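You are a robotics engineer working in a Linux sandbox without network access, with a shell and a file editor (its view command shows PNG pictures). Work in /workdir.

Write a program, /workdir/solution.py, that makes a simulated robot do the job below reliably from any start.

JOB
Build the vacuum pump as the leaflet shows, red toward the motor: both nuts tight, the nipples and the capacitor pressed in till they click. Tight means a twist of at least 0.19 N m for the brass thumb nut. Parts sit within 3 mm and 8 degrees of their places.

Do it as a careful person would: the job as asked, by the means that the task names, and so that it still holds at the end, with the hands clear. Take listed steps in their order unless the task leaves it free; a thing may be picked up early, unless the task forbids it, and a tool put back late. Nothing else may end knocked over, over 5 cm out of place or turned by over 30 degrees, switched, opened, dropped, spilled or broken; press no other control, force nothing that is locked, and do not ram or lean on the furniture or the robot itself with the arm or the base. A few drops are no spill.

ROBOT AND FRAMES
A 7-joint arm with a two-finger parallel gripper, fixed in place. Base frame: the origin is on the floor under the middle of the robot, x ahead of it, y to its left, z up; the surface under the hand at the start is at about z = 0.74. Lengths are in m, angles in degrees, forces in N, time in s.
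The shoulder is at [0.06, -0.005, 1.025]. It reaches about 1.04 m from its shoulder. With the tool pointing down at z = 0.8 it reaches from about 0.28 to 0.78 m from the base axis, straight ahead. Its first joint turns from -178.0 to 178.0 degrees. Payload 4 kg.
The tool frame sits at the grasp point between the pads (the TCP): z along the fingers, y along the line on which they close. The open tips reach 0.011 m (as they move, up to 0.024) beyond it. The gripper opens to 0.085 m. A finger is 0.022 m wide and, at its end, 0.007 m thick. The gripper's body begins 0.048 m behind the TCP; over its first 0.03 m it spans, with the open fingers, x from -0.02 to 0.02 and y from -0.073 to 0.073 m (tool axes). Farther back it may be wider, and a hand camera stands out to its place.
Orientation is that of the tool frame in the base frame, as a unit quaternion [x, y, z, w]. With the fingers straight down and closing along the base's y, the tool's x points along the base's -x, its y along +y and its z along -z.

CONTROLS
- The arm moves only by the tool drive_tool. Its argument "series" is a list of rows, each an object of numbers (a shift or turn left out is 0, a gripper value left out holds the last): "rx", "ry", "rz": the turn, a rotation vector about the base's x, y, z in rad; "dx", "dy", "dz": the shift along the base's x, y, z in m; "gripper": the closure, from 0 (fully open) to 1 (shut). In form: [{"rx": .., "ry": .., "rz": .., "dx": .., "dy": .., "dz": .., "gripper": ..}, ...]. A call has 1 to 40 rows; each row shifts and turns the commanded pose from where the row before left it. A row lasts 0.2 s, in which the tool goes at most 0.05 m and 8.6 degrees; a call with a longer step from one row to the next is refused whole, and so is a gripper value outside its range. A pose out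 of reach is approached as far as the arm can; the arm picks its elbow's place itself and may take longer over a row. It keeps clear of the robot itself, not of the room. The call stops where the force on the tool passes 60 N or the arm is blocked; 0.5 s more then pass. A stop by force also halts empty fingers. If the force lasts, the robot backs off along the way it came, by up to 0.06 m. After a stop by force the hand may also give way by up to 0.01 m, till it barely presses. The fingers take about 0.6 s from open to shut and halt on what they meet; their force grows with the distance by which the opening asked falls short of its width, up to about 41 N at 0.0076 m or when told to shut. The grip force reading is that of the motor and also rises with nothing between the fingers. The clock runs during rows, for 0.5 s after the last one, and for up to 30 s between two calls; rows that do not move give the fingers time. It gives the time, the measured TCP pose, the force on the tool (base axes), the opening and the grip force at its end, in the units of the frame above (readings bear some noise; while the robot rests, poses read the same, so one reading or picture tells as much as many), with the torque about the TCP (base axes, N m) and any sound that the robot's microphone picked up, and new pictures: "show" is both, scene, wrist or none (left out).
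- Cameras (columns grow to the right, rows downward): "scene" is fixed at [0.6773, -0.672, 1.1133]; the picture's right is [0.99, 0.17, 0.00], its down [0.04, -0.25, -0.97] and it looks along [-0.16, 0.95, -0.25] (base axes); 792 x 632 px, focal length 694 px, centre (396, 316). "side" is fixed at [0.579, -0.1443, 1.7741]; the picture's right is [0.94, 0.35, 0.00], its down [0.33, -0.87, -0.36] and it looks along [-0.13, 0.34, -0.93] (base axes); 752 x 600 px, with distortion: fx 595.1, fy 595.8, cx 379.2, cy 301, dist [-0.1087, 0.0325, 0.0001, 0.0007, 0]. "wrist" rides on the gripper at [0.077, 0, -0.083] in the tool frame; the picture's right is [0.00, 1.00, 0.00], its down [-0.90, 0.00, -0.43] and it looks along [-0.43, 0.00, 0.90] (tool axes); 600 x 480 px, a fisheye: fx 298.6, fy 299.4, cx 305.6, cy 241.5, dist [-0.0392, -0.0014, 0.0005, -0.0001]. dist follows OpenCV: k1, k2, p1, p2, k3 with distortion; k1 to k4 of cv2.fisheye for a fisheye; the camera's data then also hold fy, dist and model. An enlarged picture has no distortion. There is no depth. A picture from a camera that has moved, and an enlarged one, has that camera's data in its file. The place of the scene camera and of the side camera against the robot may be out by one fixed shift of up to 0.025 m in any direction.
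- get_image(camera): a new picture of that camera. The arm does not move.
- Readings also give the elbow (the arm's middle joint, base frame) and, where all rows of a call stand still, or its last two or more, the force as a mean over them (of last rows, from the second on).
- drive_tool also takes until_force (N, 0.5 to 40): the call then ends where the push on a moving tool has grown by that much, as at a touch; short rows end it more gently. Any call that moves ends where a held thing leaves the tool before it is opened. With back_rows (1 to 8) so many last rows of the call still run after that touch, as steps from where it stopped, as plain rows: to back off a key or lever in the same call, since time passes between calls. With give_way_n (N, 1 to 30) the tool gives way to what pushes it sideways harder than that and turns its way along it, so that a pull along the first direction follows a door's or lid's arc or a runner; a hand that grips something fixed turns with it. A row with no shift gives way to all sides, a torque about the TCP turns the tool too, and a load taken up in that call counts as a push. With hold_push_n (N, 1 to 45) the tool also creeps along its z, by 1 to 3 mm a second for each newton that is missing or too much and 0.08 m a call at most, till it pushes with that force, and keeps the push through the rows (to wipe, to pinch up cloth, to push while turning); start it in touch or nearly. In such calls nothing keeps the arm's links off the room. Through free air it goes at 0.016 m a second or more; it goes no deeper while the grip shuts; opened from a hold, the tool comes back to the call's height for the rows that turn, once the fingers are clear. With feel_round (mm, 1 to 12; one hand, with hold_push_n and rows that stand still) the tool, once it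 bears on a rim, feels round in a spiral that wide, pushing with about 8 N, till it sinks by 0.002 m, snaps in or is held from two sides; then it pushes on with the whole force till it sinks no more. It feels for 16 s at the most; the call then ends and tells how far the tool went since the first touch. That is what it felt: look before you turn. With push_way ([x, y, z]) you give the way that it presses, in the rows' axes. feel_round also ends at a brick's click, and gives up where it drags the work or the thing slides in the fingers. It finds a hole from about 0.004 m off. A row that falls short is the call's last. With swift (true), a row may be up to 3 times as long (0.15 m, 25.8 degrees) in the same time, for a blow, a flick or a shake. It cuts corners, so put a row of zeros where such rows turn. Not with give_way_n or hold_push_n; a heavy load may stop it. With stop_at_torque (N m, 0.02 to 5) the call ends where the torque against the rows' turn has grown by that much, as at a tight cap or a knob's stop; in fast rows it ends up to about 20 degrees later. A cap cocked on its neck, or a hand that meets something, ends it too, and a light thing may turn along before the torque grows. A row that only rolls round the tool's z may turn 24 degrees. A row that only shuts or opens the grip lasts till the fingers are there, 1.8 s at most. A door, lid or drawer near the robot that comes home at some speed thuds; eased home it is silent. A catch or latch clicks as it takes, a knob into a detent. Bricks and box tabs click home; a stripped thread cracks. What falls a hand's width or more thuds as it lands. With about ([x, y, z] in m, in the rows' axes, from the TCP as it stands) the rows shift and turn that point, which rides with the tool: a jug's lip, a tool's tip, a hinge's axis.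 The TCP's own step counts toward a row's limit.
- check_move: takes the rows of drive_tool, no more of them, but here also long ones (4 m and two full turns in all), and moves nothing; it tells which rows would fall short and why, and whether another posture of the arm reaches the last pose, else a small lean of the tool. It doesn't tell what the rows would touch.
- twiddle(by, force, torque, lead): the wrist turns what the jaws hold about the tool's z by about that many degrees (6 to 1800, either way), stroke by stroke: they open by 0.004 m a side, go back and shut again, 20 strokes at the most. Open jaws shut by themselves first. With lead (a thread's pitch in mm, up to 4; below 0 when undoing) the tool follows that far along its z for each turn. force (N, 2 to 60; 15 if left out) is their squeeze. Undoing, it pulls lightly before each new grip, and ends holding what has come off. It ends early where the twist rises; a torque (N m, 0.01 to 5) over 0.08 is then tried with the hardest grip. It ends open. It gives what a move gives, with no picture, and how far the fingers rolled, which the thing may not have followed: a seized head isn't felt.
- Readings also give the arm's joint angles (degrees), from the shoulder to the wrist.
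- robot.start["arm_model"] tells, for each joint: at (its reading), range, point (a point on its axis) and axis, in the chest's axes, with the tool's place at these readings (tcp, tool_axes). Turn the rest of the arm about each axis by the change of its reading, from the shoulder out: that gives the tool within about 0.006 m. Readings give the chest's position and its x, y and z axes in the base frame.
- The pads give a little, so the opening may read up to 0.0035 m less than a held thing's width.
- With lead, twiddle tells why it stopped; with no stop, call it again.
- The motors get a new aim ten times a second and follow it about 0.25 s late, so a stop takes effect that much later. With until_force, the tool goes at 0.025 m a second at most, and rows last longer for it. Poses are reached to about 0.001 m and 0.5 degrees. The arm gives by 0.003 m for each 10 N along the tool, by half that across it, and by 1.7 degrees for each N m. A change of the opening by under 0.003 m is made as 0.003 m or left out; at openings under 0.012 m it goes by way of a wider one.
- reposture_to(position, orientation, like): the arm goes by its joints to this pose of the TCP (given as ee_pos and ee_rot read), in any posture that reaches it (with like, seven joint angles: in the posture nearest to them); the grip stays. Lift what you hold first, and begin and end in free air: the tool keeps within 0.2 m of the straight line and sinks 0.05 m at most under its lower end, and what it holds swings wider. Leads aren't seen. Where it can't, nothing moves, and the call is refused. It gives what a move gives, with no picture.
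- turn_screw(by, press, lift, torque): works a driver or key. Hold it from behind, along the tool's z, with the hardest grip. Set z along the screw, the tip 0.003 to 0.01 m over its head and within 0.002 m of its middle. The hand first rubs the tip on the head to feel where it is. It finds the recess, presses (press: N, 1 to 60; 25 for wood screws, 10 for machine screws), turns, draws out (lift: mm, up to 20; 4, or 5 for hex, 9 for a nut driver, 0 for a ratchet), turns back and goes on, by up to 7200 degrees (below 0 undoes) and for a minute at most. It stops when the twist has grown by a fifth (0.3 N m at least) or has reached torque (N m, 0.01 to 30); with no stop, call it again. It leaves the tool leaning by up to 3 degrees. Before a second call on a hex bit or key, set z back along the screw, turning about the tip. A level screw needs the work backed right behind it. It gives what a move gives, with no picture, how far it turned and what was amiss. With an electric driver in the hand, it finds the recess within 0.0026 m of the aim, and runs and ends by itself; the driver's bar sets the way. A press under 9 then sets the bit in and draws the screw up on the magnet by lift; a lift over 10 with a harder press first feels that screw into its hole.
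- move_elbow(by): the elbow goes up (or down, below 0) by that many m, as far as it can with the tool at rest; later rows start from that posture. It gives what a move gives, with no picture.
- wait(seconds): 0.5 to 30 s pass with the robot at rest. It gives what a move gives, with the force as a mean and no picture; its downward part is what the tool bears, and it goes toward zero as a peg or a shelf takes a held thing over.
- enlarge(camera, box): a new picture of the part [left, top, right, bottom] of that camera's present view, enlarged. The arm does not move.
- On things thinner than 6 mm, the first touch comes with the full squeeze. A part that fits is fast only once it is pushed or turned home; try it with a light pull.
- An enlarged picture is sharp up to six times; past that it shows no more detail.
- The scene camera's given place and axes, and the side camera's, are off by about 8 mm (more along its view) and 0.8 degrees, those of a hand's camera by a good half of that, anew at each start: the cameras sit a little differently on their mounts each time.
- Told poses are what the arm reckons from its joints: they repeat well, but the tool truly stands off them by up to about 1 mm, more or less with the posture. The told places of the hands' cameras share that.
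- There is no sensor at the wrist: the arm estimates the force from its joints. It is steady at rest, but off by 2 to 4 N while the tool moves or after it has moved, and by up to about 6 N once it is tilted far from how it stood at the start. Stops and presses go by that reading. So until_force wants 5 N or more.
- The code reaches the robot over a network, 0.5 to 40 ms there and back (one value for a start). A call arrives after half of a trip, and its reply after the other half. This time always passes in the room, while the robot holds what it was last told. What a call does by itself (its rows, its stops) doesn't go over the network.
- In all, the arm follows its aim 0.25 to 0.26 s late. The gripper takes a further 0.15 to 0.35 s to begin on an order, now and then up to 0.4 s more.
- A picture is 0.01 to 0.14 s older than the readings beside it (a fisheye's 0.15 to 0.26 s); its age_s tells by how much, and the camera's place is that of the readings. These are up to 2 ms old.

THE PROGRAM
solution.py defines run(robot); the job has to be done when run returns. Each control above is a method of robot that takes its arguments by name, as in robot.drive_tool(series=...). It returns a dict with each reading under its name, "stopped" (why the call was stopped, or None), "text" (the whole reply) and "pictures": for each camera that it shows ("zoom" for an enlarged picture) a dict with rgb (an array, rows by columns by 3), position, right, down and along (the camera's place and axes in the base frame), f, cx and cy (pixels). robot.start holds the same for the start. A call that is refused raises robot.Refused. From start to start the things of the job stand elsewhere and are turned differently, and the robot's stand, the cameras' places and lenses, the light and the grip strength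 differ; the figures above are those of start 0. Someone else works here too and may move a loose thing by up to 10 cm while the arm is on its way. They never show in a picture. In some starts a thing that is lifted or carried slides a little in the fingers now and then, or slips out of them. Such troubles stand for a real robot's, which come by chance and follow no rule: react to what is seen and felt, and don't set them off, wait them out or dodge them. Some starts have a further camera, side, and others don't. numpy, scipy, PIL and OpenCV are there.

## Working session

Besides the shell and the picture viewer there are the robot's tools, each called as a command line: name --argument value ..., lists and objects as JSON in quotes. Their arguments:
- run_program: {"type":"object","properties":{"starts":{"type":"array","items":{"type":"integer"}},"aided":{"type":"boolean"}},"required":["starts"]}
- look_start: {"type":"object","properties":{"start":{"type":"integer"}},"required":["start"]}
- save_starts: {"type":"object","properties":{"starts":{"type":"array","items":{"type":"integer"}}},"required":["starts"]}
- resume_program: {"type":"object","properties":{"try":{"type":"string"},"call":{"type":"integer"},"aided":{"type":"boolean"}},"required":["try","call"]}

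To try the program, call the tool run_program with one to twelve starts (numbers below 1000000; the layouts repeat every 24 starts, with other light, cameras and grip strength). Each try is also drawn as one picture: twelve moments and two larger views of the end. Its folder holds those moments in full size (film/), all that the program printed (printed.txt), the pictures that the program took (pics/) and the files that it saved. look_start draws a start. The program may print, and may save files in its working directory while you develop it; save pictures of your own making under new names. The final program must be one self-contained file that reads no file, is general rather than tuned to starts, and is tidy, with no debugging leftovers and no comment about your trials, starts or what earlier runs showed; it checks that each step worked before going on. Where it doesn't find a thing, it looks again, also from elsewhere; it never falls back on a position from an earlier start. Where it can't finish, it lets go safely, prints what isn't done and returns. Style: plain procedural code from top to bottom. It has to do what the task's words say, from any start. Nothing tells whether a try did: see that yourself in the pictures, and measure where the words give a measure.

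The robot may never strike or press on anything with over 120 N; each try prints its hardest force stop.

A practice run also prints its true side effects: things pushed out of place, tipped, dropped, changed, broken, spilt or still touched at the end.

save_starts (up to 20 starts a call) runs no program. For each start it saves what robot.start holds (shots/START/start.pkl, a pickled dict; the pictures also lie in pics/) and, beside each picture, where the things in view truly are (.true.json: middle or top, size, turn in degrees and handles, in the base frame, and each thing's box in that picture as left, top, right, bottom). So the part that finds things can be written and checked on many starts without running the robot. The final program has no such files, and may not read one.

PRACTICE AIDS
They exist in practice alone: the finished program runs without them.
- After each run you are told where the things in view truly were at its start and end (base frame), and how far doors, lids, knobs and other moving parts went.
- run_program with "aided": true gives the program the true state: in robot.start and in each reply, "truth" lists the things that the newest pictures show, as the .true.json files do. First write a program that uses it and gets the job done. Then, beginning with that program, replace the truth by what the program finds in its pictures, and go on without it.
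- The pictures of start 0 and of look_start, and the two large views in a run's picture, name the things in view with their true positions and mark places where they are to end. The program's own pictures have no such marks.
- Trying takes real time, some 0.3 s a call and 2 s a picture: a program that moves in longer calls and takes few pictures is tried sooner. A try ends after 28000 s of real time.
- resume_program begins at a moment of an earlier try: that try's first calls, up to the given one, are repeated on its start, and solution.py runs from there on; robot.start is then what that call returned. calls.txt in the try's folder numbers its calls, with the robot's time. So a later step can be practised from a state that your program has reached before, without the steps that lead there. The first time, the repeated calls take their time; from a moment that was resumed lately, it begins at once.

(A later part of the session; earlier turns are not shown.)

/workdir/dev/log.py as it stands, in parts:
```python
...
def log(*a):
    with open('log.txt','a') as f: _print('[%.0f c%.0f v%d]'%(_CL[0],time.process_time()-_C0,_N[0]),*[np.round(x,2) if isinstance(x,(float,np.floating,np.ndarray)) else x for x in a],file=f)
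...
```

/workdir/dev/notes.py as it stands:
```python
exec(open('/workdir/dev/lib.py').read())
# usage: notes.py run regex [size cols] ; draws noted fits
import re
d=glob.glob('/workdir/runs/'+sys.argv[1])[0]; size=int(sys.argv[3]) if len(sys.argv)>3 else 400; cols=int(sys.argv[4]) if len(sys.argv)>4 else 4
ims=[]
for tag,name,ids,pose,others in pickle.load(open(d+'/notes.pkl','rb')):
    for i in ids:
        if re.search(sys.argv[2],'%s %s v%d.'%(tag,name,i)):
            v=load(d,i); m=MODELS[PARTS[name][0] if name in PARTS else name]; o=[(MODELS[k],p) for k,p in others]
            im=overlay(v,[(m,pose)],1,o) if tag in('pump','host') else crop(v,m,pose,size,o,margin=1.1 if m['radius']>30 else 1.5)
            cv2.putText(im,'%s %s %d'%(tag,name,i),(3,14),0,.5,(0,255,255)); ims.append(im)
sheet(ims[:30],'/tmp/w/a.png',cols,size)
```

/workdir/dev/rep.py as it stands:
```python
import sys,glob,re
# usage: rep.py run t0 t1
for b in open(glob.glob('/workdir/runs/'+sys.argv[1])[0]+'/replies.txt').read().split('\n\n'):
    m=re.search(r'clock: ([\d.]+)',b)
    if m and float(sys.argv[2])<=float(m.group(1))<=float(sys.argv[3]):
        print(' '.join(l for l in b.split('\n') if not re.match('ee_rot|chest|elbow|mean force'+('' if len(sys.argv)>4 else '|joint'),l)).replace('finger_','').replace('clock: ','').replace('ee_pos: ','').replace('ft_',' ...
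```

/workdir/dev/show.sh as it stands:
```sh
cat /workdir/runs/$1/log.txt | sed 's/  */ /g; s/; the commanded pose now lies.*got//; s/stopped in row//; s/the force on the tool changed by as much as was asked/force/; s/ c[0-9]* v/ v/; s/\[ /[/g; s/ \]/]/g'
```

run_program --starts '[0,1,2,3]'

```text
start 0: the program ran to its end; ended at 827 s after 663 calls; force stops 0; side effects: none; picture: runs/015_start0/film.png
truly, at the start (base frame, m): piston middle [0.405, 0.227, 0.759], turned -62.0 degrees; diaphragm middle [0.409, 0.583, 0.759], turned -138.0 degrees; chamber plate middle [0.289, 0.462, 0.756], turned -45.0 degrees; valve plate middle [0.216, 0.416, 0.755], turned 116.0 degrees; red valve middle [0.432, 0.192, 0.757], turned 124.0 degrees; blue valve middle [0.479, 0.215, 0.757], turned 78.0 degrees; pump gasket middle [0.455, 0.444, 0.759], turned -45.0 degrees; pump head middle [0.692, 0.111, 0.76], turned 9.0 degrees; steel collar middle [0.898, 0.065, 0.754], turned -12.0 degrees; steel collar middle [0.641, -0.004, 0.754], turned -72.0 degrees; brass thumb nut middle [0.719, 0.285, 0.757], turned -157.0 degrees; brass thumb nut middle [0.791, 0.015, 0.757], turned 111.0 degrees; red hose nipple middle [0.581, -0.003, 0.758], turned 46.0 degrees; blue hose nipple middle [0.706, 0.013, 0.758], turned -42.0 degrees; motor capacitor middle [0.743, -0.039, 0.762], turned 70.0 degrees; pump body middle [0.551, 0.278, 0.809], turned -45.0 degrees
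truly, at the end (base frame, m): piston middle [0.565, 0.243, 0.797], turned 167.0 degrees; diaphragm middle [0.565, 0.243, 0.813], turned 135.0 degrees; chamber plate middle [0.565, 0.243, 0.815], turned 135.0 degrees; valve plate middle [0.565, 0.243, 0.826], turned -45.0 degrees; red valve middle [0.556, 0.251, 0.833], turned 50.0 degrees; blue valve middle [0.574, 0.234, 0.833], turned 6.0 degrees; pump gasket middle [0.565, 0.243, 0.832], turned 134.0 degrees; pump head middle [0.565, 0.243, 0.844], turned -45.0 degrees; steel collar middle [0.593, 0.215, 0.851], turned -30.0 degrees; steel collar middle [0.537, 0.27, 0.851], turned -112.0 degrees; brass thumb nut middle [0.537, 0.27, 0.868], turned 132.0 degrees; brass thumb nut middle [0.593, 0.215, 0.868], turned 64.0 degrees; red hose nipple middle [0.556, 0.252, 0.863], turned -92.0 degrees; blue hose nipple middle [0.574, 0.234, 0.863], turned -127.0 degrees; motor capacitor middle [0.543, 0.339, 0.784], turned -24.0 degrees; pump body middle [0.551, 0.278, 0.809], turned -45.0 degrees

start 1: the program ran to its end; ended at 927 s after 743 calls; force stops 0; side effects: none; picture: runs/015_start1/film.png
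truly, at the start (base frame, m): piston middle [0.331, 0.208, 0.759], turned 121.0 degrees; diaphragm middle [0.324, 0.434, 0.763], turned 139.0 degrees; chamber plate middle [0.095, 0.516, 0.756], turned -82.0 degrees; valve plate middle [0.421, 0.153, 0.755], turned 41.0 degrees; red valve middle [0.404, 0.235, 0.757], turned -122.0 degrees; blue valve middle [0.314, 0.324, 0.757], turned -88.0 degrees; pump gasket middle [0.349, 0.48, 0.759], turned -45.0 degrees; pump head middle [0.629, 0.207, 0.76], turned -45.0 degrees; steel collar middle [0.641, -0.08, 0.744], turned -82.0 degrees; steel collar middle [0.61, 0.144, 0.754], turned 0.0 degrees; brass thumb nut middle [0.437, 0.074, 0.757], turned 71.0 degrees; brass thumb nut middle [0.545, 0.104, 0.757], turned 75.0 degrees; red hose nipple middle [0.716, 0.101, 0.758], turned -123.0 degrees; blue hose nipple middle [0.487, -0.002, 0.758], turned -50.0 degrees; motor capacitor middle [0.763, 0.131, 0.763], turned -160.0 degrees; pump body middle [0.445, 0.313, 0.809], turned -45.0 degrees
truly, at the end (base frame, m): piston middle [0.459, 0.278, 0.797], turned 47.0 degrees; diaphragm middle [0.459, 0.279, 0.813], turned -45.0 degrees; chamber plate middle [0.46, 0.278, 0.815], turned 135.0 degrees; valve plate middle [0.46, 0.278, 0.826], turned -45.0 degrees; red valve middle [0.451, 0.286, 0.832], turned 163.0 degrees; blue valve middle [0.469, 0.269, 0.832], turned -177.0 degrees; pump gasket middle [0.459, 0.278, 0.832], turned 135.0 degrees; pump head middle [0.459, 0.279, 0.844], turned -45.0 degrees; steel collar middle [0.487, 0.251, 0.851], turned 167.0 degrees; steel collar middle [0.432, 0.306, 0.851], turned -64.0 degrees; brass thumb nut middle [0.487, 0.251, 0.868], turned 11.0 degrees; brass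 thumb nut middle [0.432, 0.306, 0.868], turned 17.0 degrees; red hose nipple middle [0.451, 0.288, 0.864], turned -148.0 degrees; blue hose nipple middle [0.487, -0.002, 0.758], turned -50.0 degrees; motor capacitor middle [0.763, 0.131, 0.763], turned -160.0 degrees

start 2: the program ran to its end; ended at 1055 s after 804 calls; force stops 0; side effects: none; picture: runs/015_start2/film.png
truly, at the start (base frame, m): piston middle [0.423, 0.414, 0.759], turned 131.0 degrees; diaphragm middle [0.221, 0.491, 0.757], turned 178.0 degrees; chamber plate middle [0.449, 0.662, 0.753], turned -112.0 degrees; valve plate middle [0.26, 0.363, 0.755], turned -50.0 degrees; red valve middle [0.421, 0.31, 0.757], turned -123.0 degrees; blue valve middle [0.499, 0.26, 0.757], turned 80.0 degrees; pump gasket middle [0.455, 0.515, 0.759], turned -45.0 degrees; pump head middle [0.757, 0.178, 0.76], turned 140.0 degrees; steel collar middle [0.85, 0.106, 0.754], turned 53.0 degrees; steel collar middle [0.728, 0.083, 0.754], turned -174.0 degrees; brass thumb nut middle [0.567, 0.037, 0.749], turned 75.0 degrees; brass thumb nut middle [0.875, 0.167, 0.757], turned -85.0 degrees; red hose nipple middle [0.687, 0.17, 0.758], turned 61.0 degrees; blue hose nipple middle [0.661, 0.08, 0.758], turned 57.0 degrees; motor capacitor middle [0.787, 0.069, 0.763], turned 133.0 degrees; pump body middle [0.551, 0.349, 0.809], turned -45.0 degrees
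truly, at the end (base frame, m): piston middle [0.565, 0.313, 0.797], turned 41.0 degrees; diaphragm middle [0.565, 0.313, 0.813], turned 135.0 degrees; chamber plate middle [0.566, 0.313, 0.815], turned 135.0 degrees; valve plate middle [0.566, 0.314, 0.826], turned 135.0 degrees; red valve middle [0.557, 0.323, 0.832], turned 147.0 degrees; blue valve middle [0.499, 0.26, 0.757], turned 80.0 degrees; pump gasket middle [0.455, 0.515, 0.759], turned -45.0 degrees; pump head middle [0.757, 0.178, 0.76], turned 140.0 degrees; steel collar middle [0.85, 0.106, 0.754], turned 53.0 degrees; steel collar middle [0.728, 0.083, 0.754], turned -174.0 degrees; brass thumb nut middle [0.567, 0.036, 0.749], turned 75.0 degrees; brass thumb nut middle [0.875, 0.167, 0.757], turned -85.0 degrees; red hose nipple middle [0.687, 0.17, 0.758], turned 61.0 degrees; blue hose nipple middle [0.661, 0.08, 0.758], turned 57.0 degrees; motor capacitor middle [0.787, 0.069, 0.763], turned 133.0 degrees
truly, parts that move: door lever turns from 0 (shut) to 40 (open) degrees: -0 at the start, -0 to -0 on the way, -0 at the end

start 3: the program ran to its end; ended at 1076 s after 828 calls; force stops 0; side effects: none; picture: runs/015_start3/film.png
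truly, at the start (base frame, m): piston middle [0.378, 0.299, 0.759], turned 56.0 degrees; diaphragm middle [0.386, 0.494, 0.763], turned -159.0 degrees; chamber plate middle [0.32, 0.6, 0.756], turned 79.0 degrees; valve plate middle [0.272, 0.427, 0.755], turned 126.0 degrees; red valve middle [0.416, 0.14, 0.757], turned 179.0 degrees; blue valve middle [0.397, 0.215, 0.757], turned 40.0 degrees; pump gasket middle [0.42, 0.409, 0.759], turned -45.0 degrees; pump head middle [0.583, 0.01, 0.76], turned 10.0 degrees; steel collar middle [0.45, 0.001, 0.744], turned -143.0 degrees; steel collar middle [0.59, -0.091, 0.754], turned 4.0 degrees; brass thumb nut middle [0.511, 0.09, 0.757], turned -3.0 degrees; brass thumb nut middle [0.651, -0.129, 0.757], turned -62.0 degrees; red hose nipple middle [0.664, -0.072, 0.758], turned 133.0 degrees; blue hose nipple middle [0.715, -0.058, 0.758], turned 122.0 degrees; motor capacitor middle [0.835, 0.058, 0.763], turned -179.0 degrees
truly, at the end (base frame, m): piston middle [0.53, 0.207, 0.797], turned -34.0 degrees; diaphragm middle [0.529, 0.207, 0.813], turned 135.0 degrees; chamber plate middle [0.529, 0.207, 0.815], turned -45.0 degrees; valve plate middle [0.53, 0.207, 0.826], turned -45.0 degrees; red valve middle [0.521, 0.215, 0.832], turned 105.0 degrees; blue valve middle [0.538, 0.197, 0.832], turned -35.0 degrees; pump gasket middle [0.529, 0.207, 0.832], turned 135.0 degrees; pump head middle [0.529, 0.207, 0.844], turned -45.0 degrees; steel collar middle [0.501, 0.161, 0.758], turned 135.0 degrees; steel collar middle [0.502, 0.235, 0.851], turned -22.0 degrees; brass thumb nut middle [0.511, 0.09, 0.757], turned -3.0 degrees; brass thumb nut middle [0.651, -0.129, 0.757], turned -62.0 degrees; red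 hose nipple middle [0.664, -0.072, 0.758], turned 133.0 degrees; blue hose nipple middle [0.715, -0.058, 0.758], turned 122.0 degrees; motor capacitor middle [0.835, 0.058, 0.763], turned -179.0 degrees
truly, parts that move: door lever turns from 0 (shut) to 40 (open) degrees: -0 at the start, -0 to -0 on the way, -0 at the end
```

```bash
cd /workdir && cat > dev/ev.sh <<'EOF'
for d in /workdir/runs/$1; do echo "== $(basename $d)"; sh /workdir/dev/show.sh $(basename $d) | grep -E "SETBACK|STOP|UNWIND|OFF|ROUND|SURVEY|MAKE|CRASH|END|PRINT (Stop|Not|The|Clear)|Error|line [0-9]${2:+|$2}" | grep -v 'None | snap' | sed 's/\(SURVEY [^]]*]\).*/\1/' | cut -c1-${W:-170}; done
EOF
sh dev/ev.sh '015*'
```

```text
== 015_start0
[79 v24] SURVEY []
[162 v39] SETBACK piston it does not go in
[275 v56] OFF [0.02 0. -3.73 0.02 -0.21 -0.28] [31. 40.6 10.6 74. -8. 66.2 -64.4]
[302 v62] SETBACK valve plate it is no longer where it was
[535 v104] OFF [0.35 0.63 -3.06 -0.37 0.18 0.39] [25.4 50.6 22.9 73.8 -20. 59.2 14.3]
[686 v130] OFF [-1.81 0.21 2.46 -0.29 -0.3 -0.31] [-3.4 38.2 6.2 87.5 -9.1 40.2 15.9]
[752 v139] OFF [-0.98 -0.13 3.11 -0.18 -0.42 0.04] [29.4 40.3 9.7 70.7 -7. 70. -64.4]
[822 v149] OFF [-0.78 0.59 2.97 -0.27 -0.24 -0.01] [40.4 47.6 10.8 70.6 -8.6 62.7 16.]
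[827 v150] PRINT The pump is built.
[827 v150] END real 1046
== 015_start1
[79 v24] SURVEY ['red nipple']
[142 v34] SETBACK diaphragm it is no longer where it was
[389 v79] STOP  3: the held thing left the tool; the commanded pose is now the measured one | None [0.3 -0.1 -0.1]
[389 v79] SETBACK collar it slipped out of the fingers
[399 v81] ROUND []
[449 v90] STOP  10: the held thing left the tool; the commanded pose is now the measured one | None [1.1 0.1 0.5]
[449 v90] SETBACK collar it slipped out of the fingers
[460 v92] ROUND []
[645 v123] OFF [-0.82 0.77 2.97 -0.51 -0.04 0.12] [53.8 31.6 27.3 89.9 -15.5 62.8 -67.8]
[660 v124] OFF [0.24 0.98 5.42 -0.26 -0.02 0.12] [53.3 31.6 26.6 90.5 -15.4 61.8 -67.8]
[661 v125] SETBACK red nipple it does not go home
[700 v131] SETBACK red nipple it does not show in its place
[704 v131] OFF [-0.04 0.84 2.92 -0.3 -0.12 0.27] [50. 31.2 21.5 90.4 -12.6 61.2 -70.3]
[719 v132] OFF [-0.89 1.4 5.92 0.03 0.36 -0.35] [50.2 30.8 21.2 90.9 -12. 60.6 -70.5]
[721 v133] SETBACK red nipple it does not go home
[758 v138] OFF [-0.75 0.56 3.27 -0.13 -0.32 0.01] [47.3 30.4 17.2 90. -10.1 61.3 -72.4]
[760 v139] SETBACK red nipple it does not show in its place
[775 v142] ROUND ['red nipple']
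[798 v154] SURVEY []
[819 v158] ROUND ['red nipple']
[826 v160] OFF [1.57 -0.23 -2.56 0.38 0.07 -0.06] [80.8 12. -24.7 99.7 32.2 67.5 -91.2]
[840 v170] SURVEY ['red nipple']
[840 v170] SETBACK red nipple it is nowhere to be seen
[857 v172] ROUND ['red nipple']
[879 v184] SURVEY ['red nipple']
[879 v184] SETBACK red nipple it is nowhere to be seen
[898 v185] OFF [4.53 48.89 0.89 -0.83 -1.94 -0.14] [43.3 5.1 -67.6 122.3 21.6 35.7 -33.2]
[899 v185] OFF [4.47 48.09 1.09 -0.83 -1.94 -0.14] [43.6 5.2 -67.5 122.3 21.8 35.8 -33.6]
[901 v185] OFF [4.47 48.09 1.09 -0.93 -2. -0.08] [43.6 5.2 -67.5 122.3 21.8 35.8 -33.6]
[901 v185] SETBACK red nipple the arm did not get there
[918 v186] OFF [2.64 113.96 -0.43 0.03 -7.39 -0.1] [24.7 40.4 -122. 130.5 50.8 68.3 -64.9]
[919 v186] OFF [2.64 113.96 -0.43 0.03 -7.39 -0.1] [24.7 40.4 -122. 130.5 50.8 68.3 -64.9]
[921 v186] OFF [2.64 113.96 -0.43 0.03 -7.39 -0.1] [24.7 40.4 -122. 130.5 50.8 68.3 -64.9]
[921 v186] SETBACK red nipple the arm did not get there
[921 v186] PRINT Stopped: the red nipple could not be fitted.
[927 v186] PRINT Not done: red nipple, blue nipple, capacitor
[927 v186] END real 1285
== 015_start2
[59 v12] OFF [1.03 0.09 -2.92 0.2 -0.06 0.14] [80.3 14.7 -8.5 93.3 19.6 52.3 -42.9]
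[76 v24] SURVEY []
[151 v34] STOP  4: the held thing left the tool; the commanded pose is now the measured one | None [0.5 -0.7 0.7]
[151 v34] SETBACK diaphragm it slipped out of the fingers
[163 v36] ROUND []
[266 v52] OFF [0.02 -0.14 -3.81 0.06 0.09 -0.18] [32.7 21.4 -23.2 115.3 11.8 40.4 -1.5]
[337 v64] SETBACK red valve it does not show in its place
[350 v67] ROUND ['red valve']
[370 v79] SURVEY []
[397 v83] ROUND ['red valve']
[417 v95] SURVEY []
[442 v99] ROUND ['red valve']
[463 v111] SURVEY ['red valve']
[463 v111] SETBACK red valve it is nowhere to be seen
[483 v113] ROUND ['red valve']
[504 v125] SURVEY []
[526 v129] ROUND ['red valve']
[547 v141] SURVEY []
[564 v143] SETBACK red valve the fingers cannot get at it
[591 v147] ROUND ['red valve']
[611 v159] SURVEY []
[638 v163] ROUND ['red valve']
[661 v175] SURVEY []
[692 v179] ROUND ['red valve']
[712 v191] SURVEY []
[730 v193] SETBACK red valve the fingers cannot get at it
[769 v197] ROUND ['red valve']
[788 v209] SURVEY ['red valve']
[788 v209] SETBACK red valve it is nowhere to be seen
[807 v211] ROUND ['red valve']
[818 v215] OFF [1.74 2.09 -1.92 -0.31 -0.01 0.11] [-5. 17.7 -8.1 89.3 -22.2 63.3 72.4]
[829 v223] SURVEY ['red valve']
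[829 v223] SETBACK red valve it is nowhere to be seen
[850 v225] ROUND ['red valve']
[870 v237] SURVEY []
[894 v241] ROUND ['red valve']
[913 v253] SURVEY ['red valve']
[913 v253] SETBACK red valve it is nowhere to be seen
[933 v255] ROUND ['red valve']
[955 v267] SURVEY []
[979 v271] ROUND ['red valve']
[998 v283] SURVEY []
[1023 v287] ROUND ['red valve']
[1044 v299] SURVEY ['red valve']
[1044 v299] SETBACK red valve it is nowhere to be seen
[1044 v299] PRINT Stopped: the red valve could not be fitted.
[1055 v299] PRINT Not done: red valve, blue valve, gasket, head, collar, collar, nut, nut, red nipple, blue nipple, capacitor
[1055 v299] END real 936
== 015_start3
[85 v24] SURVEY []
[218 v44] OFF [-0.38 1.73 -2.91 0.11 -0.04 -0.25] [37.4 34.8 22.6 85.4 -14.5 62.6 -56.6]
[409 v77] OFF [1.92 0.64 -3.2 0.02 -0.21 -0.03] [-14.7 34. -21.4 114.7 21.8 35.4 8.2]
[420 v78] STOP  13: the held thing left the tool; the commanded pose is now the measured one | thud [0.5 -1.3 -0.5]
[420 v78] SETBACK collar it slipped out of the fingers
[430 v80] ROUND ['collar']
[487 v98] SURVEY []
[508 v102] ROUND []
[522 v105] OFF [0.17 -0.89 -2.94 -0.24 0.06 -0.03] [57.7 29.7 29. 88.9 -14.9 40.3 -0.1]
[524 v106] ROUND ['collar']
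[550 v118] SURVEY []
[571 v122] ROUND []
[578 v124] SETBACK collar the fingers cannot get at it
[596 v128] ROUND ['collar']
[621 v140] SURVEY []
[635 v142] SETBACK collar the fingers cannot get at it
[656 v146] ROUND ['collar']
[680 v158] SURVEY []
[704 v162] ROUND ['collar']
[729 v174] SURVEY []
[748 v177] OFF [2.06 -0.72 -2.27 0.25 -0.09 -0.07] [50.4 15.3 6.2 101.5 2.7 48.9 -16.5]
[750 v178] ROUND []
[767 v182] ROUND ['collar']
[790 v194] SURVEY []
[805 v196] SETBACK collar the fingers cannot get at it
[826 v200] ROUND ['collar']
[846 v212] SURVEY []
[870 v216] ROUND []
[885 v220] ROUND ['collar']
[906 v232] SURVEY []
[920 v234] SETBACK collar the fingers cannot get at it
[936 v236] OFF [2.21 -0.24 -2.22 -0.06 0.11 -0.06] [-2.6 20. -18.1 95.8 3.5 50.4 11.4]
[941 v238] ROUND ['collar']
[964 v250] SURVEY []
[978 v252] SETBACK collar the fingers cannot get at it
[1002 v256] ROUND ['collar']
[1022 v268] SURVEY []
[1049 v271] OFF [0.75 57.15 1.42 -1.6 -4.96 -0.26] [61.9 -12.3 -30.2 133.8 -0.1 37.7 -13.4]
[1050 v271] OFF [0.75 57.15 1.42 -1.6 -4.96 -0.26] [61.9 -12.3 -30.2 133.8 -0.1 37.7 -13.4]
[1052 v271] OFF [0.75 57.15 1.42 -1.6 -4.96 -0.26] [61.9 -12.3 -30.2 133.8 -0.1 37.7 -13.4]
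[1052 v271] SETBACK collar the arm did not get there
[1061 v272] OFF [17.8 86.6 4.33 -0.31 -3.88 -0.18] [69.3 -14.4 -23.1 129.8 -6.2 52.5 2.]
[1062 v272] OFF [17.77 87. 4.42 -0.32 -3.89 -0.1] [69.4 -14.4 -22.9 129.8 -6.3 52.5 2.3]
[1062 v272] OFF [17.77 87. 4.42 -0.32 -3.89 -0.1] [69.4 -14.4 -22.9 129.8 -6.3 52.5 2.3]
[1062 v272] SETBACK collar the arm did not get there
[1071 v273] OFF [19.36 121.32 5.16 0.15 -5.23 0.2] [70. -19.8 -15.8 133. -8.9 56.9 16.2]
[1071 v273] OFF [19.21 121.71 5.12 0.15 -5.23 0.2] [70. -19.8 -15.7 133. -8.9 56.9 16.3]
[1072 v273] OFF [19.21 121.71 5.12 0.15 -5.23 0.2] [70. -19.7 -15.7 133. -8.9 56.9 16.3]
[1072 v273] SETBACK collar the arm did not get there
[1072 v273] PRINT Stopped: the collar could not be fitted.
[1076 v273] PRINT Not done: collar, nut, nut, red nipple, blue nipple, capacitor
[1076 v273] END real 967
```

```bash
cd /workdir && sh dev/show.sh 015_start0 | awk -F'[[ ]' '$2>79 && $2<200' | cut -c1-120 | head -40; echo; sh dev/show.sh 015_start1 | awk -F'[[ ]' '$2>600 && $2<705' | cut -c1-120; python3 dev/rep.py '015_start1' 890 899 | cut -c1-400
```

```text
[99 v26] close piston [(0.99, 0)]
[99 v26] take piston [-102. -124. 9.] tilt 0 slant 0 (14, 26)
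[103 v27] hover 0.94 [0.06 0.09 0.05]
[106 v27] at grip [-0.61 -0.29 -1. -0.14 0.12 0.14] [-1.8 -0.8 0.4]
[107 v27] gap 14.0 14
[114 v28] held 0.91 [-0.14 0.05 0. -0.03 0. -0.03]
[114 v28] held 0.85 [-0.18 0.04 0.08 -0.46 0.03 -0.]
[114 v29] pump 0.83 [0.39 0.26 0.38 -0.05 0.01 -0.01]
[115 v29] settle [-0.07 0.65 -0.82 -0.05 -0.02 -0.07]
[116 v29] settle [0.22 0.23 -0.62 -0.05 -0.02 -0.07]
[118 v29] down [-0.08 0.86 13.23] [-1.6 -1.9 -1.2]
[119 v29] down [-0.04 0.44 11.23] [-4.1 -3. 6.5]
[122 v30] held 0.86 [-0.35 0.23 -0. -0.01 -0.01 -0.03]
[122 v30] held 0.83 [-0.03 0.26 -0.44 -0.5 -0.04 -0.01]
[122 v31] pump 0.83 [0.36 0.29 0.36 -0.05 -0. 0.01]
[123 v31] settle [-0.52 0.34 -0.35 -0.06 -0.04 -0.05]
[124 v31] settle [0.12 -0.02 -0.85 -0.06 -0.04 -0.05]
[126 v31] down [-0.22 0.46 13.85] [-0.5 -1.1 0.7]
[127 v31] down [-0.25 0.39 10.74] [-3.2 -0.7 7.7]
[130 v32] held 0.9 [0.32 0.27 0. -0.03 0.04 0.03]
[130 v32] held 0.83 [0.36 0.27 -0.02 -0.47 0.22 -0.]
[130 v33] pump 0.84 [0.34 0.25 0.36 -0.04 0. 0.]
[131 v33] settle [0.28 0.28 -0.34 0.01 -0.04 -0.06]
[133 v33] down [-0.98 0.19 11.84] [-1.1 -0.4 -3.9]
[134 v33] down [-0.91 0.12 11.84] [-3.6 -0.9 4.1]
[137 v34] held 0.85 [-0.04 0.19 0.01 0.01 -0.02 -0.03]
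[137 v34] held 0.74 [-0.28 0.22 0.44 0.65 0.24 0.]
[137 v35] pump 0.82 [0.48 0.29 0.22 -0.05 0.01 0.04]
[138 v35] settle [0.29 0.94 -2.37 0.02 -0.05 -0.02]
[139 v35] settle [0.15 -0.05 -2.48 0.12 -0.1 -0.02]
[141 v35] down [0.39 0.07 13.58] [-0.3 -1.6 -2.3]
[142 v35] down [0.6 0.42 12.28] [-1.3 -2.3 0.1]
[145 v36] held 0.91 [0.68 0.4 0.01 0. -0.01 -0.02]
[145 v36] held 0.83 [0.32 0.42 0.66 0.12 0.24 -0.]
[145 v37] pump 0.81 [0.65 0.1 0.11 -0.04 -0.01 -0.01]
[147 v37] settle [-0.27 0.95 -0.18 0.12 -0.12 -0.07]
[148 v37] settle [0.51 -0.39 -0.39 0.12 -0.12 -0.07]
[149 v37] settle [-0.55 0.68 -0.88 0.12 -0.12 -0.07]
[152 v37] down [-0.1 0.04 16.48] [-0.5 -1.9 1.3]
[153 v37] down [0.07 -0.31 14.18] [0.1 -2.1 -3.5]

[602 v118] held 0.88 [-0.37 -0.67 -0. 0. -0.04 1.55]
[602 v118] held 0.84 [0.35 -0.66 -1.14 0.54 0.38 1.21]
[606 v118] put down [120.15 9.13 0.9 -0.2 0.27 125.42] [0.4 1.2 -0.1]
[619 v120] close red nipple [(0.86, 0)]
[619 v120] take red nipple [122. 9. 16.] tilt 0 slant 0 (15.4, 27.4)
[623 v121] hover 0.82 [0.13 0.31 0.01]
[625 v121] at grip [-0.46 0.17 -1.81 -0.09 -0.13 -0.] [-0.8 0.6 1.2]
[626 v121] gap 16.1 15.4
[632 v122] held 0.8 [-0.02 0.14 -0. -0.02 -0.02 0.]
[632 v122] held 0.74 [0.58 0.17 -1.02 -0.03 -0.89 0.]
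[632 v123] pump 0.78 [0.3 -0.25 0.34 -0.02 -0.02 -0.01]
[632 v123] host 0.85 [-0.73 0.44 82.98 -0. -0. -0.74]
[633 v123] settle [-0.84 0.71 -1.72 0.05 -0.02 -0.12]
[634 v123] settle [-0.14 0.28 -1.62 -0.01 0.13 -0.12]
[636 v123] down [0.14 -0.1 1.82] [0.2 1.1 0.2]
[637 v123] press 24 134.44 [-4.4 -2.5 23.9] False
[639 v123] press 35 128.94 [-6. -3.7 30.6] False
[640 v123] press 45 128.54 [-9.3 -6.1 45.9] False
[645 v123] OFF [-0.82 0.77 2.97 -0.51 -0.04 0.12] [53.8 31.6 27.3 89.9 -15.5 62.8 -67.8]
[647 v124] inspect 0.8 0.8 [0.09 0.74 1.82 -0.43 0.11 -0.01]
[651 v124] pressed 1.65 [0.4 -0.5 1.6]
[652 v124] press 24 154.74 [-1.5 -2.8 23.6] False
[654 v124] press 35 153.84 [-3. -2.2 35.3] False
[655 v124] press 45 153.84 [-3.8 -3.2 43.6] False
[660 v124] OFF [0.24 0.98 5.42 -0.26 -0.02 0.12] [53.3 31.6 26.6 90.5 -15.4 61.8 -67.8]
[661 v125] inspect 0.83 0.83 [0.18 0.37 2.03 -0.34 0.14 -0.]
[661 v125] SETBACK red nipple it does not go home
[661 v125] PRINT red nipple: it does not go home
[669 v127] close red nipple [(0.69, 0), (0.24, 90), (0.0, 24)]
[669 v127] take red nipple [-13. 1. 114.] tilt 0 slant 0 (15.4, 27.4)
[676 v128] hover 0.87 [0.23 -0.05 0.01]
[679 v128] at grip [-0.59 -0.51 1.19 0.22 0.17 0.1] [0.4 1.1 1.4]
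[680 v128] gap 15.6 15.4
[683 v129] held 0.82 [0.56 -0.54 -0. 0.02 -0.02 0.07]
[683 v129] held 0.75 [0.84 -0.51 -0.54 -0.02 -0.77 -0.]
[683 v130] pump 0.82 [0.43 0.01 0.4 -0.02 -0.02 -0.]
[683 v130] host 0.85 [-0.65 0.76 82.98 -0. -0. -0.39]
[685 v130] settle [-0.14 -0.57 0.33 0.26 0.23 0.23]
[686 v130] settle [-0.77 -0.07 0.12 0.15 0.27 0.23]
[687 v130] settle [-0.56 -0.14 0.22 0.26 0.23 0.23]
[689 v130] down [0.81 0.03 1.58] [-1.6 1.9 5.2]
[691 v130] press 24 132.64 [-5.7 -1.4 24.7] False
[692 v130] press 35 128.54 [-7.2 -2.9 34.2] False
[694 v130] press 45 128.34 [-9.7 -4.5 45.1] False
[700 v131] inspect 0.22 0.22 [-0.04 0.09 2.42 -0.05 0.11 -0.]
[700 v131] SETBACK red nipple it does not show in its place
[700 v131] PRINT red nipple: it does not show in its place
[704 v131] OFF [-0.04 0.84 2.92 -0.3 -0.12 0.27] [50. 31.2 21.5 90.4 -12.6 61.2 -70.3]
891.6 [0.1553 0.3735 0.9853] force: [-0.7 0.6 -0.3] torque: [-0.07 -0.04 -0.06] gap: 0.0604 force: 0.0
893.3 [0.1563 0.3733 0.9852] force: [0.1 0.4 -0.9] torque: [-0.1 -0.03 -0.02] gap: 0.0604 force: 0.1 out of reach approached as far as the arm can: row 1
894.3 [0.1563 0.3733 0.9852] force: [0.0 0.4 -1.0] torque: [-0.1 -0.03 -0.02] gap: 0.0604 force: 0.1
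896.9 [-0.0221 0.3712 0.9837] force: [2.3 0.0 -0.7] torque: [-0.03 0.39 0.1] gap: 0.0604 force: 0.0 out of reach approached as far as the arm can: row 10 (row 10: the arm would meet the robot's body; short by 0.009 m and 0.0 degrees)
897.7 [-0.0222 0.3715 0.9837] force: [1.2 0.3 -0.5] torque: [-0.03 0.2 0.01] gap: 0.0604 force: 0.0 out of reach approached as far as the arm can: row 1
898.5 [-0.023 0.3715 0.9836] force: [1.2 0.3 -1.1] torque: [0.16 0.11 0.14] gap: 0.0604 force: 0.1 out of reach approached as far as the arm can: row 1 (row 1: the arm would meet the robot's body; short by 0.015 m and 1.0 degrees)
```

```bash
cd /workdir && sh dev/show.sh 015_start0 | awk -F'[[ ]' '$2>162 && $2<215' | grep -E 'down|press|inspect'| cut -c1-120; sh dev/show.sh 015_start0 | awk -F'[[ ]' '$2>620' | grep -E ' down|press|inspect|host'| cut -c1-120; sh dev/show.sh 012_start4 | grep host;  sh dev/show.sh 015_start1 | awk -F'[[ ]' '$2>704 && $2<765' | grep -E ' down|press|inspect|host'| cut -c1-120; for s in 1 2 3; do sh dev/show.sh 015_start$s | grep -E ' down|press|inspect' | head -4; done
```

```text
[168 v40] put down [19.71 -91.43 0.58 -0.1 0.17 66.07] [-1.2 -1.4 -0.6]
[193 v45] down [-0.41 0.22 11.51] [-3.3 -2.8 6.8]
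[194 v45] down [-0.41 0.22 11.41] [-3.3 -2.8 6.8]
[198 v46] inspect 0.82 0.82 [0.06 0.43 11.69 -0.24 0.13 -0.]
[202 v46] pressed 0.31 [-3.2 -2.6 8.8]
[206 v47] inspect 0.61 0.61 [0.06 0.08 0.37 -0.14 -0.04 0.]
[650 v124] put down [80.29 -89.17 0.98 -0.09 -0.32 178.55] [-4.2 -0.3 -0.1]
[673 v129] host 0.87 [-0.86 -0.04 83.04 -0. -0. -0.14]
[676 v129] down [0.34 0.92 1.79] [-1.7 -1.5 1.4]
[678 v129] press 24 133.29 [-8.3 -4.7 24.] True
[683 v130] inspect 0.85 0.85 [0.15 0.48 0.89 -0.05 0.03 -0.]
[715 v134] put down [119.7 -29.68 0.54 0.25 0.48 147.39] [-2.3 -1.3 1.]
[740 v139] host 0.8 [-0.78 0.19 83.03 -0. -0. -0.37]
[744 v139] down [0.3 0.7 1.86] [-1.2 -2.5 3.9]
[745 v139] press 24 133.59 [-6.4 -4.5 24.] False
[747 v139] press 35 128.89 [-9.1 -6.1 31.9] True
[754 v140] inspect 0.82 0.82 [0.11 0.74 0.99 0.09 0.08 -0.]
[785 v144] put down [119.22 -31.09 0.76 0.07 0.21 149.37] [-3.7 1.3 0.8]
[815 v149] down [-0.07 0.93 8.91] [-1.7 -1.4 2.6]
[816 v149] down [-0. 1. 8.71] [-1.7 -1.4 2.9]
[817 v149] press 24 61.99 [-7.3 -3.9 21.9] True
[824 v150] inspect 0.65 0.65 [-0.24 0.22 -1.02 -0.68 -0.35 -0.01]
[264 v53] host 0.89 [0.18 0.39 71.54 0. 0.16 0.01]
[291 v59] host 0.9 [0.8 0.4 71.53 0. 0.16 -0.03]
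[954 v105] host 0.85 [-0.51 0.02 83.31 -0.03 -0.17 -0.32]
[1037 v115] host 0.79 [-0.42 -0.01 83.29 -0.03 -0.17 -0.15]
[706 v132] inspect 0.79 0.79 [-0.03 0.94 1.72 -0.46 0.17 -0.]
[710 v132] pressed 1.75 [-0.6 0. 1.7]
[712 v132] press 24 154.64 [-3.3 -1.4 23.1] False
[713 v132] press 35 154.04 [-3.4 -1.5 35.5] False
[715 v132] press 45 153.94 [-4.5 -1.9 45.] False
[721 v133] inspect 0.82 0.82 [-0.01 0.73 1.72 -0.44 0.12 -0.]
[743 v138] host 0.86 [-0.72 1.05 82.98 -0. 0. -0.17]
[749 v138] down [0.04 -0.31 1.39] [0.3 0.7 4.1]
[751 v138] press 24 132.34 [-2.9 -2.6 24.4] False
[752 v138] press 35 128.94 [-6.2 -3.9 34.1] False
[754 v138] press 45 128.54 [-9. -5.7 44.5] False
[760 v139] inspect 0.27 0.27 [0.07 -0.18 -1.48 -0.09 -0.09 -0.]
[116 v29] down [-0.03 0.28 9.27] [-0.3 -0.5 6.8]
[121 v30] inspect 0.76 0.76 [0.02 -0.02 8.88 0.04 0.31 -0.]
[125 v30] pressed 0.05 [-0.1 1.2 1.5]
[129 v31] inspect 0.93 0.93 [-0. 0.26 0.03 -0.09 0.31 0.]
[118 v29] down [-0.09 0.71 8.68] [-0.8 -1.4 4.4]
[121 v30] inspect 0.6 0.6 [-0.02 0.54 9.66 -0.15 -0.08 -0.]
[125 v30] pressed -0.21 [-0.8 -0.4 9.7]
[130 v31] inspect 0.9 0.9 [-0.07 0.26 0.18 -0.19 0.07 0.]
[125 v29] down [0.26 0.1 6.12] [-0.7 -0.7 1.5]
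[129 v30] inspect 0.86 0.86 [0.1 0.41 4.75 -0.07 0.22 0.01]
[133 v30] pressed -0.3 [0. -1. 2.5]
[137 v31] inspect 0.92 0.92 [0.04 0.49 0.2 -0.06 0.37 0.]
```

```bash
cd /workdir && python3 dev/notes.py 015_start1 '(held|seated|found|hover) red nipple v1(22|24|25|26|27|28|31|32)\.' 350 4
```

```text
(no output)
```

View /tmp/w/a.png

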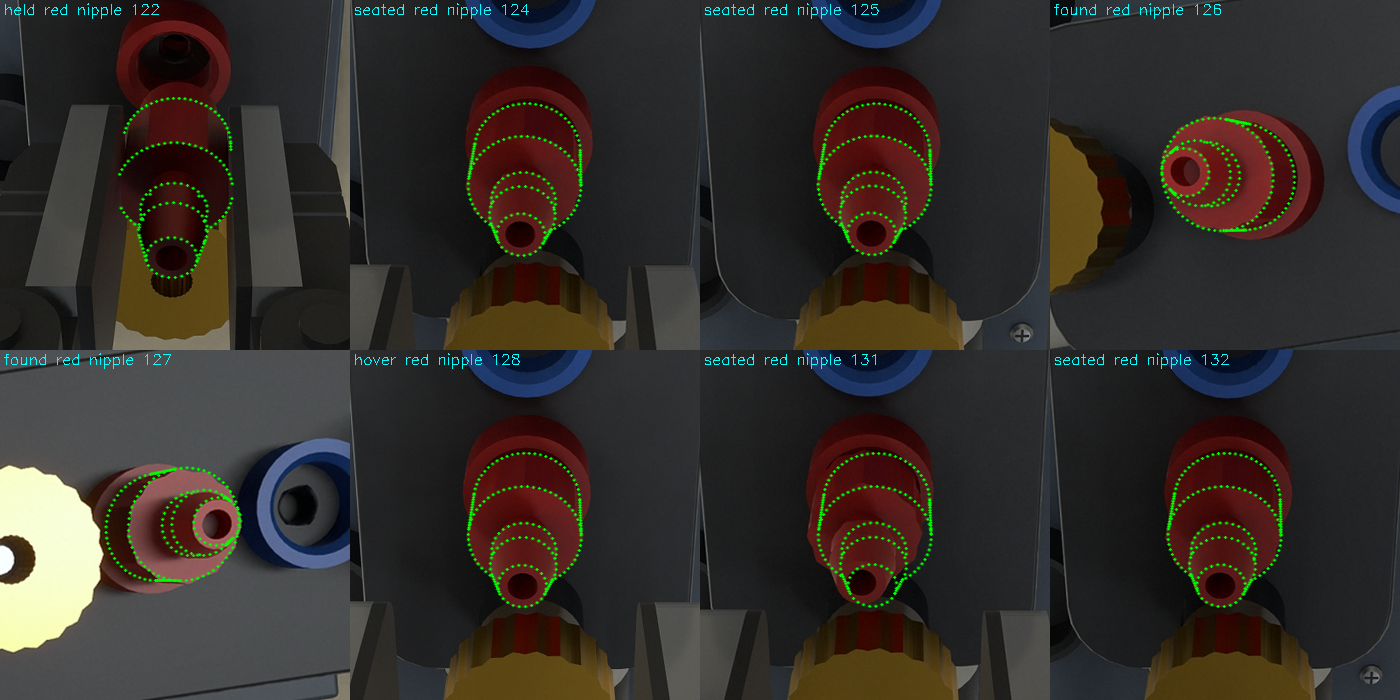

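```bash
cd /workdir && awk '$2>650 && $2<658' runs/015_start1/calls.txt; cat > dev/r3.py <<'EOF'
def run(robot):
    def d(tag,rows,**k):
        r=robot.drive_tool(series=rows,**k)
        log(tag,r['clock'],np.array(r['ee_pos'])*1000,r['ft_force'],r['finger_gap'],r['stopped'] and r['stopped'][:170],r.get('heard'))
        return r
    for k in range(8):
        r=d('down',[{'dz':-.001}]+[{}]*2)
        if r.get('heard') or r['stopped']: break
    if not r.get('heard'):
        for dx,dy in [(1,0),(-2,0),(1,1),(0,-2),(0,1),(-2,-2),(4,0),(-2,2)]:
            r=d('side',[{'dx':dx/1000,'dy':dy/1000}]+[{}]*3,hold_push_n=45)
            if r.get('heard'): break
    d('relax',[{}]*3,hold_push_n=6)
    d('up',[{'dz':.01}]*2)
EOF
cat src/*.py dev/log.py dev/r3.py > solution.py
```

```text
512 650.7 s drive_tool
513 652.2 s drive_tool
514 653.7 s drive_tool
515 655.2 s drive_tool
516 656.4 s drive_tool
517 657.5 s drive_tool
```

resume_program --try "015_start1" --call 515

```text
start 1: the program ran to its end; ended at 673 s after 15 calls; force stops 1, the hardest at 60 N; side effects: none; picture: runs/016_start1/film.png
truly, at the start (base frame, m): piston middle [0.331, 0.208, 0.759], turned 121.0 degrees; diaphragm middle [0.324, 0.434, 0.763], turned 139.0 degrees; chamber plate middle [0.095, 0.516, 0.756], turned -82.0 degrees; valve plate middle [0.421, 0.153, 0.755], turned 41.0 degrees; red valve middle [0.404, 0.235, 0.757], turned -122.0 degrees; blue valve middle [0.314, 0.324, 0.757], turned -88.0 degrees; pump gasket middle [0.349, 0.48, 0.759], turned -45.0 degrees; pump head middle [0.629, 0.207, 0.76], turned -45.0 degrees; steel collar middle [0.641, -0.08, 0.744], turned -82.0 degrees; steel collar middle [0.61, 0.144, 0.754], turned 0.0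 degrees; brass thumb nut middle [0.437, 0.074, 0.757], turned 71.0 degrees; brass thumb nut middle [0.545, 0.104, 0.757], turned 75.0 degrees; red hose nipple middle [0.716, 0.101, 0.758], turned -123.0 degrees; blue hose nipple middle [0.487, -0.002, 0.758], turned -50.0 degrees; motor capacitor middle [0.763, 0.131, 0.763], turned -160.0 degrees; pump body middle [0.445, 0.313, 0.809], turned -45.0 degrees
truly, at the end (base frame, m): piston middle [0.459, 0.278, 0.797], turned 47.0 degrees; diaphragm middle [0.459, 0.278, 0.813], turned -45.0 degrees; chamber plate middle [0.459, 0.278, 0.815], turned 135.0 degrees; valve plate middle [0.459, 0.277, 0.826], turned -45.0 degrees; red valve middle [0.451, 0.286, 0.832], turned 163.0 degrees; blue valve middle [0.469, 0.268, 0.832], turned -177.0 degrees; pump gasket middle [0.459, 0.278, 0.832], turned 135.0 degrees; pump head middle [0.459, 0.278, 0.844], turned -45.0 degrees; steel collar middle [0.487, 0.251, 0.851], turned 167.0 degrees; steel collar middle [0.432, 0.305, 0.851], turned -64.0 degrees; brass thumb nut middle [0.487, 0.25, 0.868], turned 11.0 degrees; brass thumb nut middle [0.431, 0.306, 0.868], turned 17.0 degrees; red hose nipple middle [0.45, 0.287, 0.864], turned -143.0 degrees; blue hose nipple middle [0.487, -0.002, 0.758], turned -50.0 degrees; motor capacitor middle [0.763, 0.131, 0.763], turned -160.0 degrees; pump body middle [0.445, 0.313, 0.809], turned -45.0 degrees
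```

```bash
cd /workdir; cut -c1-300 runs/016_start1/log.txt; sh dev/show.sh 015_start2 | awk -F'[[ ]' '$2>320 && $2<345' | cut -c1-120; python3 dev/notes.py 015_start2 '(seated|held) red valve v6' 350 4
```

```text
[0 c0 v0] down 656.4 [453.8 289.6 902.8] [-3.8, -3.0, 45.1] 0.0 None None
[0 c0 v0] down 657.5 [454.6 290.1 902.9] [-3.4, -3.1, 46.4] 0.0 None None
[0 c0 v0] down 658.6 [454.8 290.2 902.9] [-3.1, -2.6, 47.9] 0.0 None None
[0 c0 v0] down 659.7 [454.9 290.2 903. ] [-2.1, -2.4, 49.8] 0.0 None None
[0 c0 v0] down 660.4 [455.5 290.4 904.2] [0.7, 0.4, 4.6] 0.0 stopped in row 1: the force on the tool passed its limit at 60 N (the readings are from after the stop); the commanded pose is now the measured one None
[0 c0 v0] side 661.8 [460.9 294.5 901.8] [-3.2, -0.2, 38.1] 0.0 None None
[0 c0 v0] side 663.1 [460.6 295.2 901.7] [-2.1, -0.6, 44.9] 0.0 None None
[0 c0 v0] side 664.4 [460.9 295.5 901.7] [-3.2, -0.9, 45.0] 0.0 None None
[0 c0 v0] side 665.7 [460.9 295.4 901.9] [-2.0, 1.7, 44.9] 0.0 None None
[0 c0 v0] side 667.1 [461.  295.4 901.9] [-1.8, 0.5, 44.7] 0.0 None None
[0 c0 v0] side 668.4 [460.7 295.3 901.9] [0.5, 2.4, 45.3] 0.0 None None
[0 c0 v0] side 669.7 [461.6 295.  901.6] [-5.0, 2.9, 45.1] 0.0 None None
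[0 c0 v0] side 671.0 [461.6 295.4 901.4] [-2.1, 0.5, 44.5] 0.0 None None
[0 c0 v0] relax 672.2 [457.2 291.8 903.6] [1.6, 1.4, 12.5] 0.0 None None
[0 c0 v0] up 673.2 [455.5 290.5 916.2] [0.4, 1.2, -0.7] 0.0 None None
[321 v61] at grip [0.23 -0.34 -1. -0.17 -0.18 0.08] [-1.4 -1.4 0.6]
[322 v61] gap 14.7 15
[327 v62] held 0.86 [0.22 0.43 -0. -0.01 -0.02 -0.02]
[327 v62] held 0.83 [0.28 0.43 -0.06 -0.16 -0.68 -0.]
[327 v63] pump 0.74 [0.03 -0.02 0.14 -0.06 -0.06 -0.03]
[327 v63] host 0.92 [0. 0.68 71. 0. -0. -0.05]
[328 v63] settle [-0.92 -0.17 -0.15 0.23 -0.16 -0.13]
[330 v63] settle [0.7 -0.1 -0.85 0.23 -0.16 -0.13]
[331 v63] settle [0.49 -0.03 -0.75 0.23 -0.16 -0.13]
[333 v63] down [-0.37 0.66 0.35] [-0.8 0.2 3.2]
[337 v64] inspect 0.39 0.39 [-0.07 0.16 3.81 0.09 0.13 0.]
[337 v64] SETBACK red valve it does not show in its place
[337 v64] PRINT red valve: it does not show in its place
[342 v65] inspect 0.32 0.32 [0. 0.34 1.63 0.03 -0.03 -0.]
```

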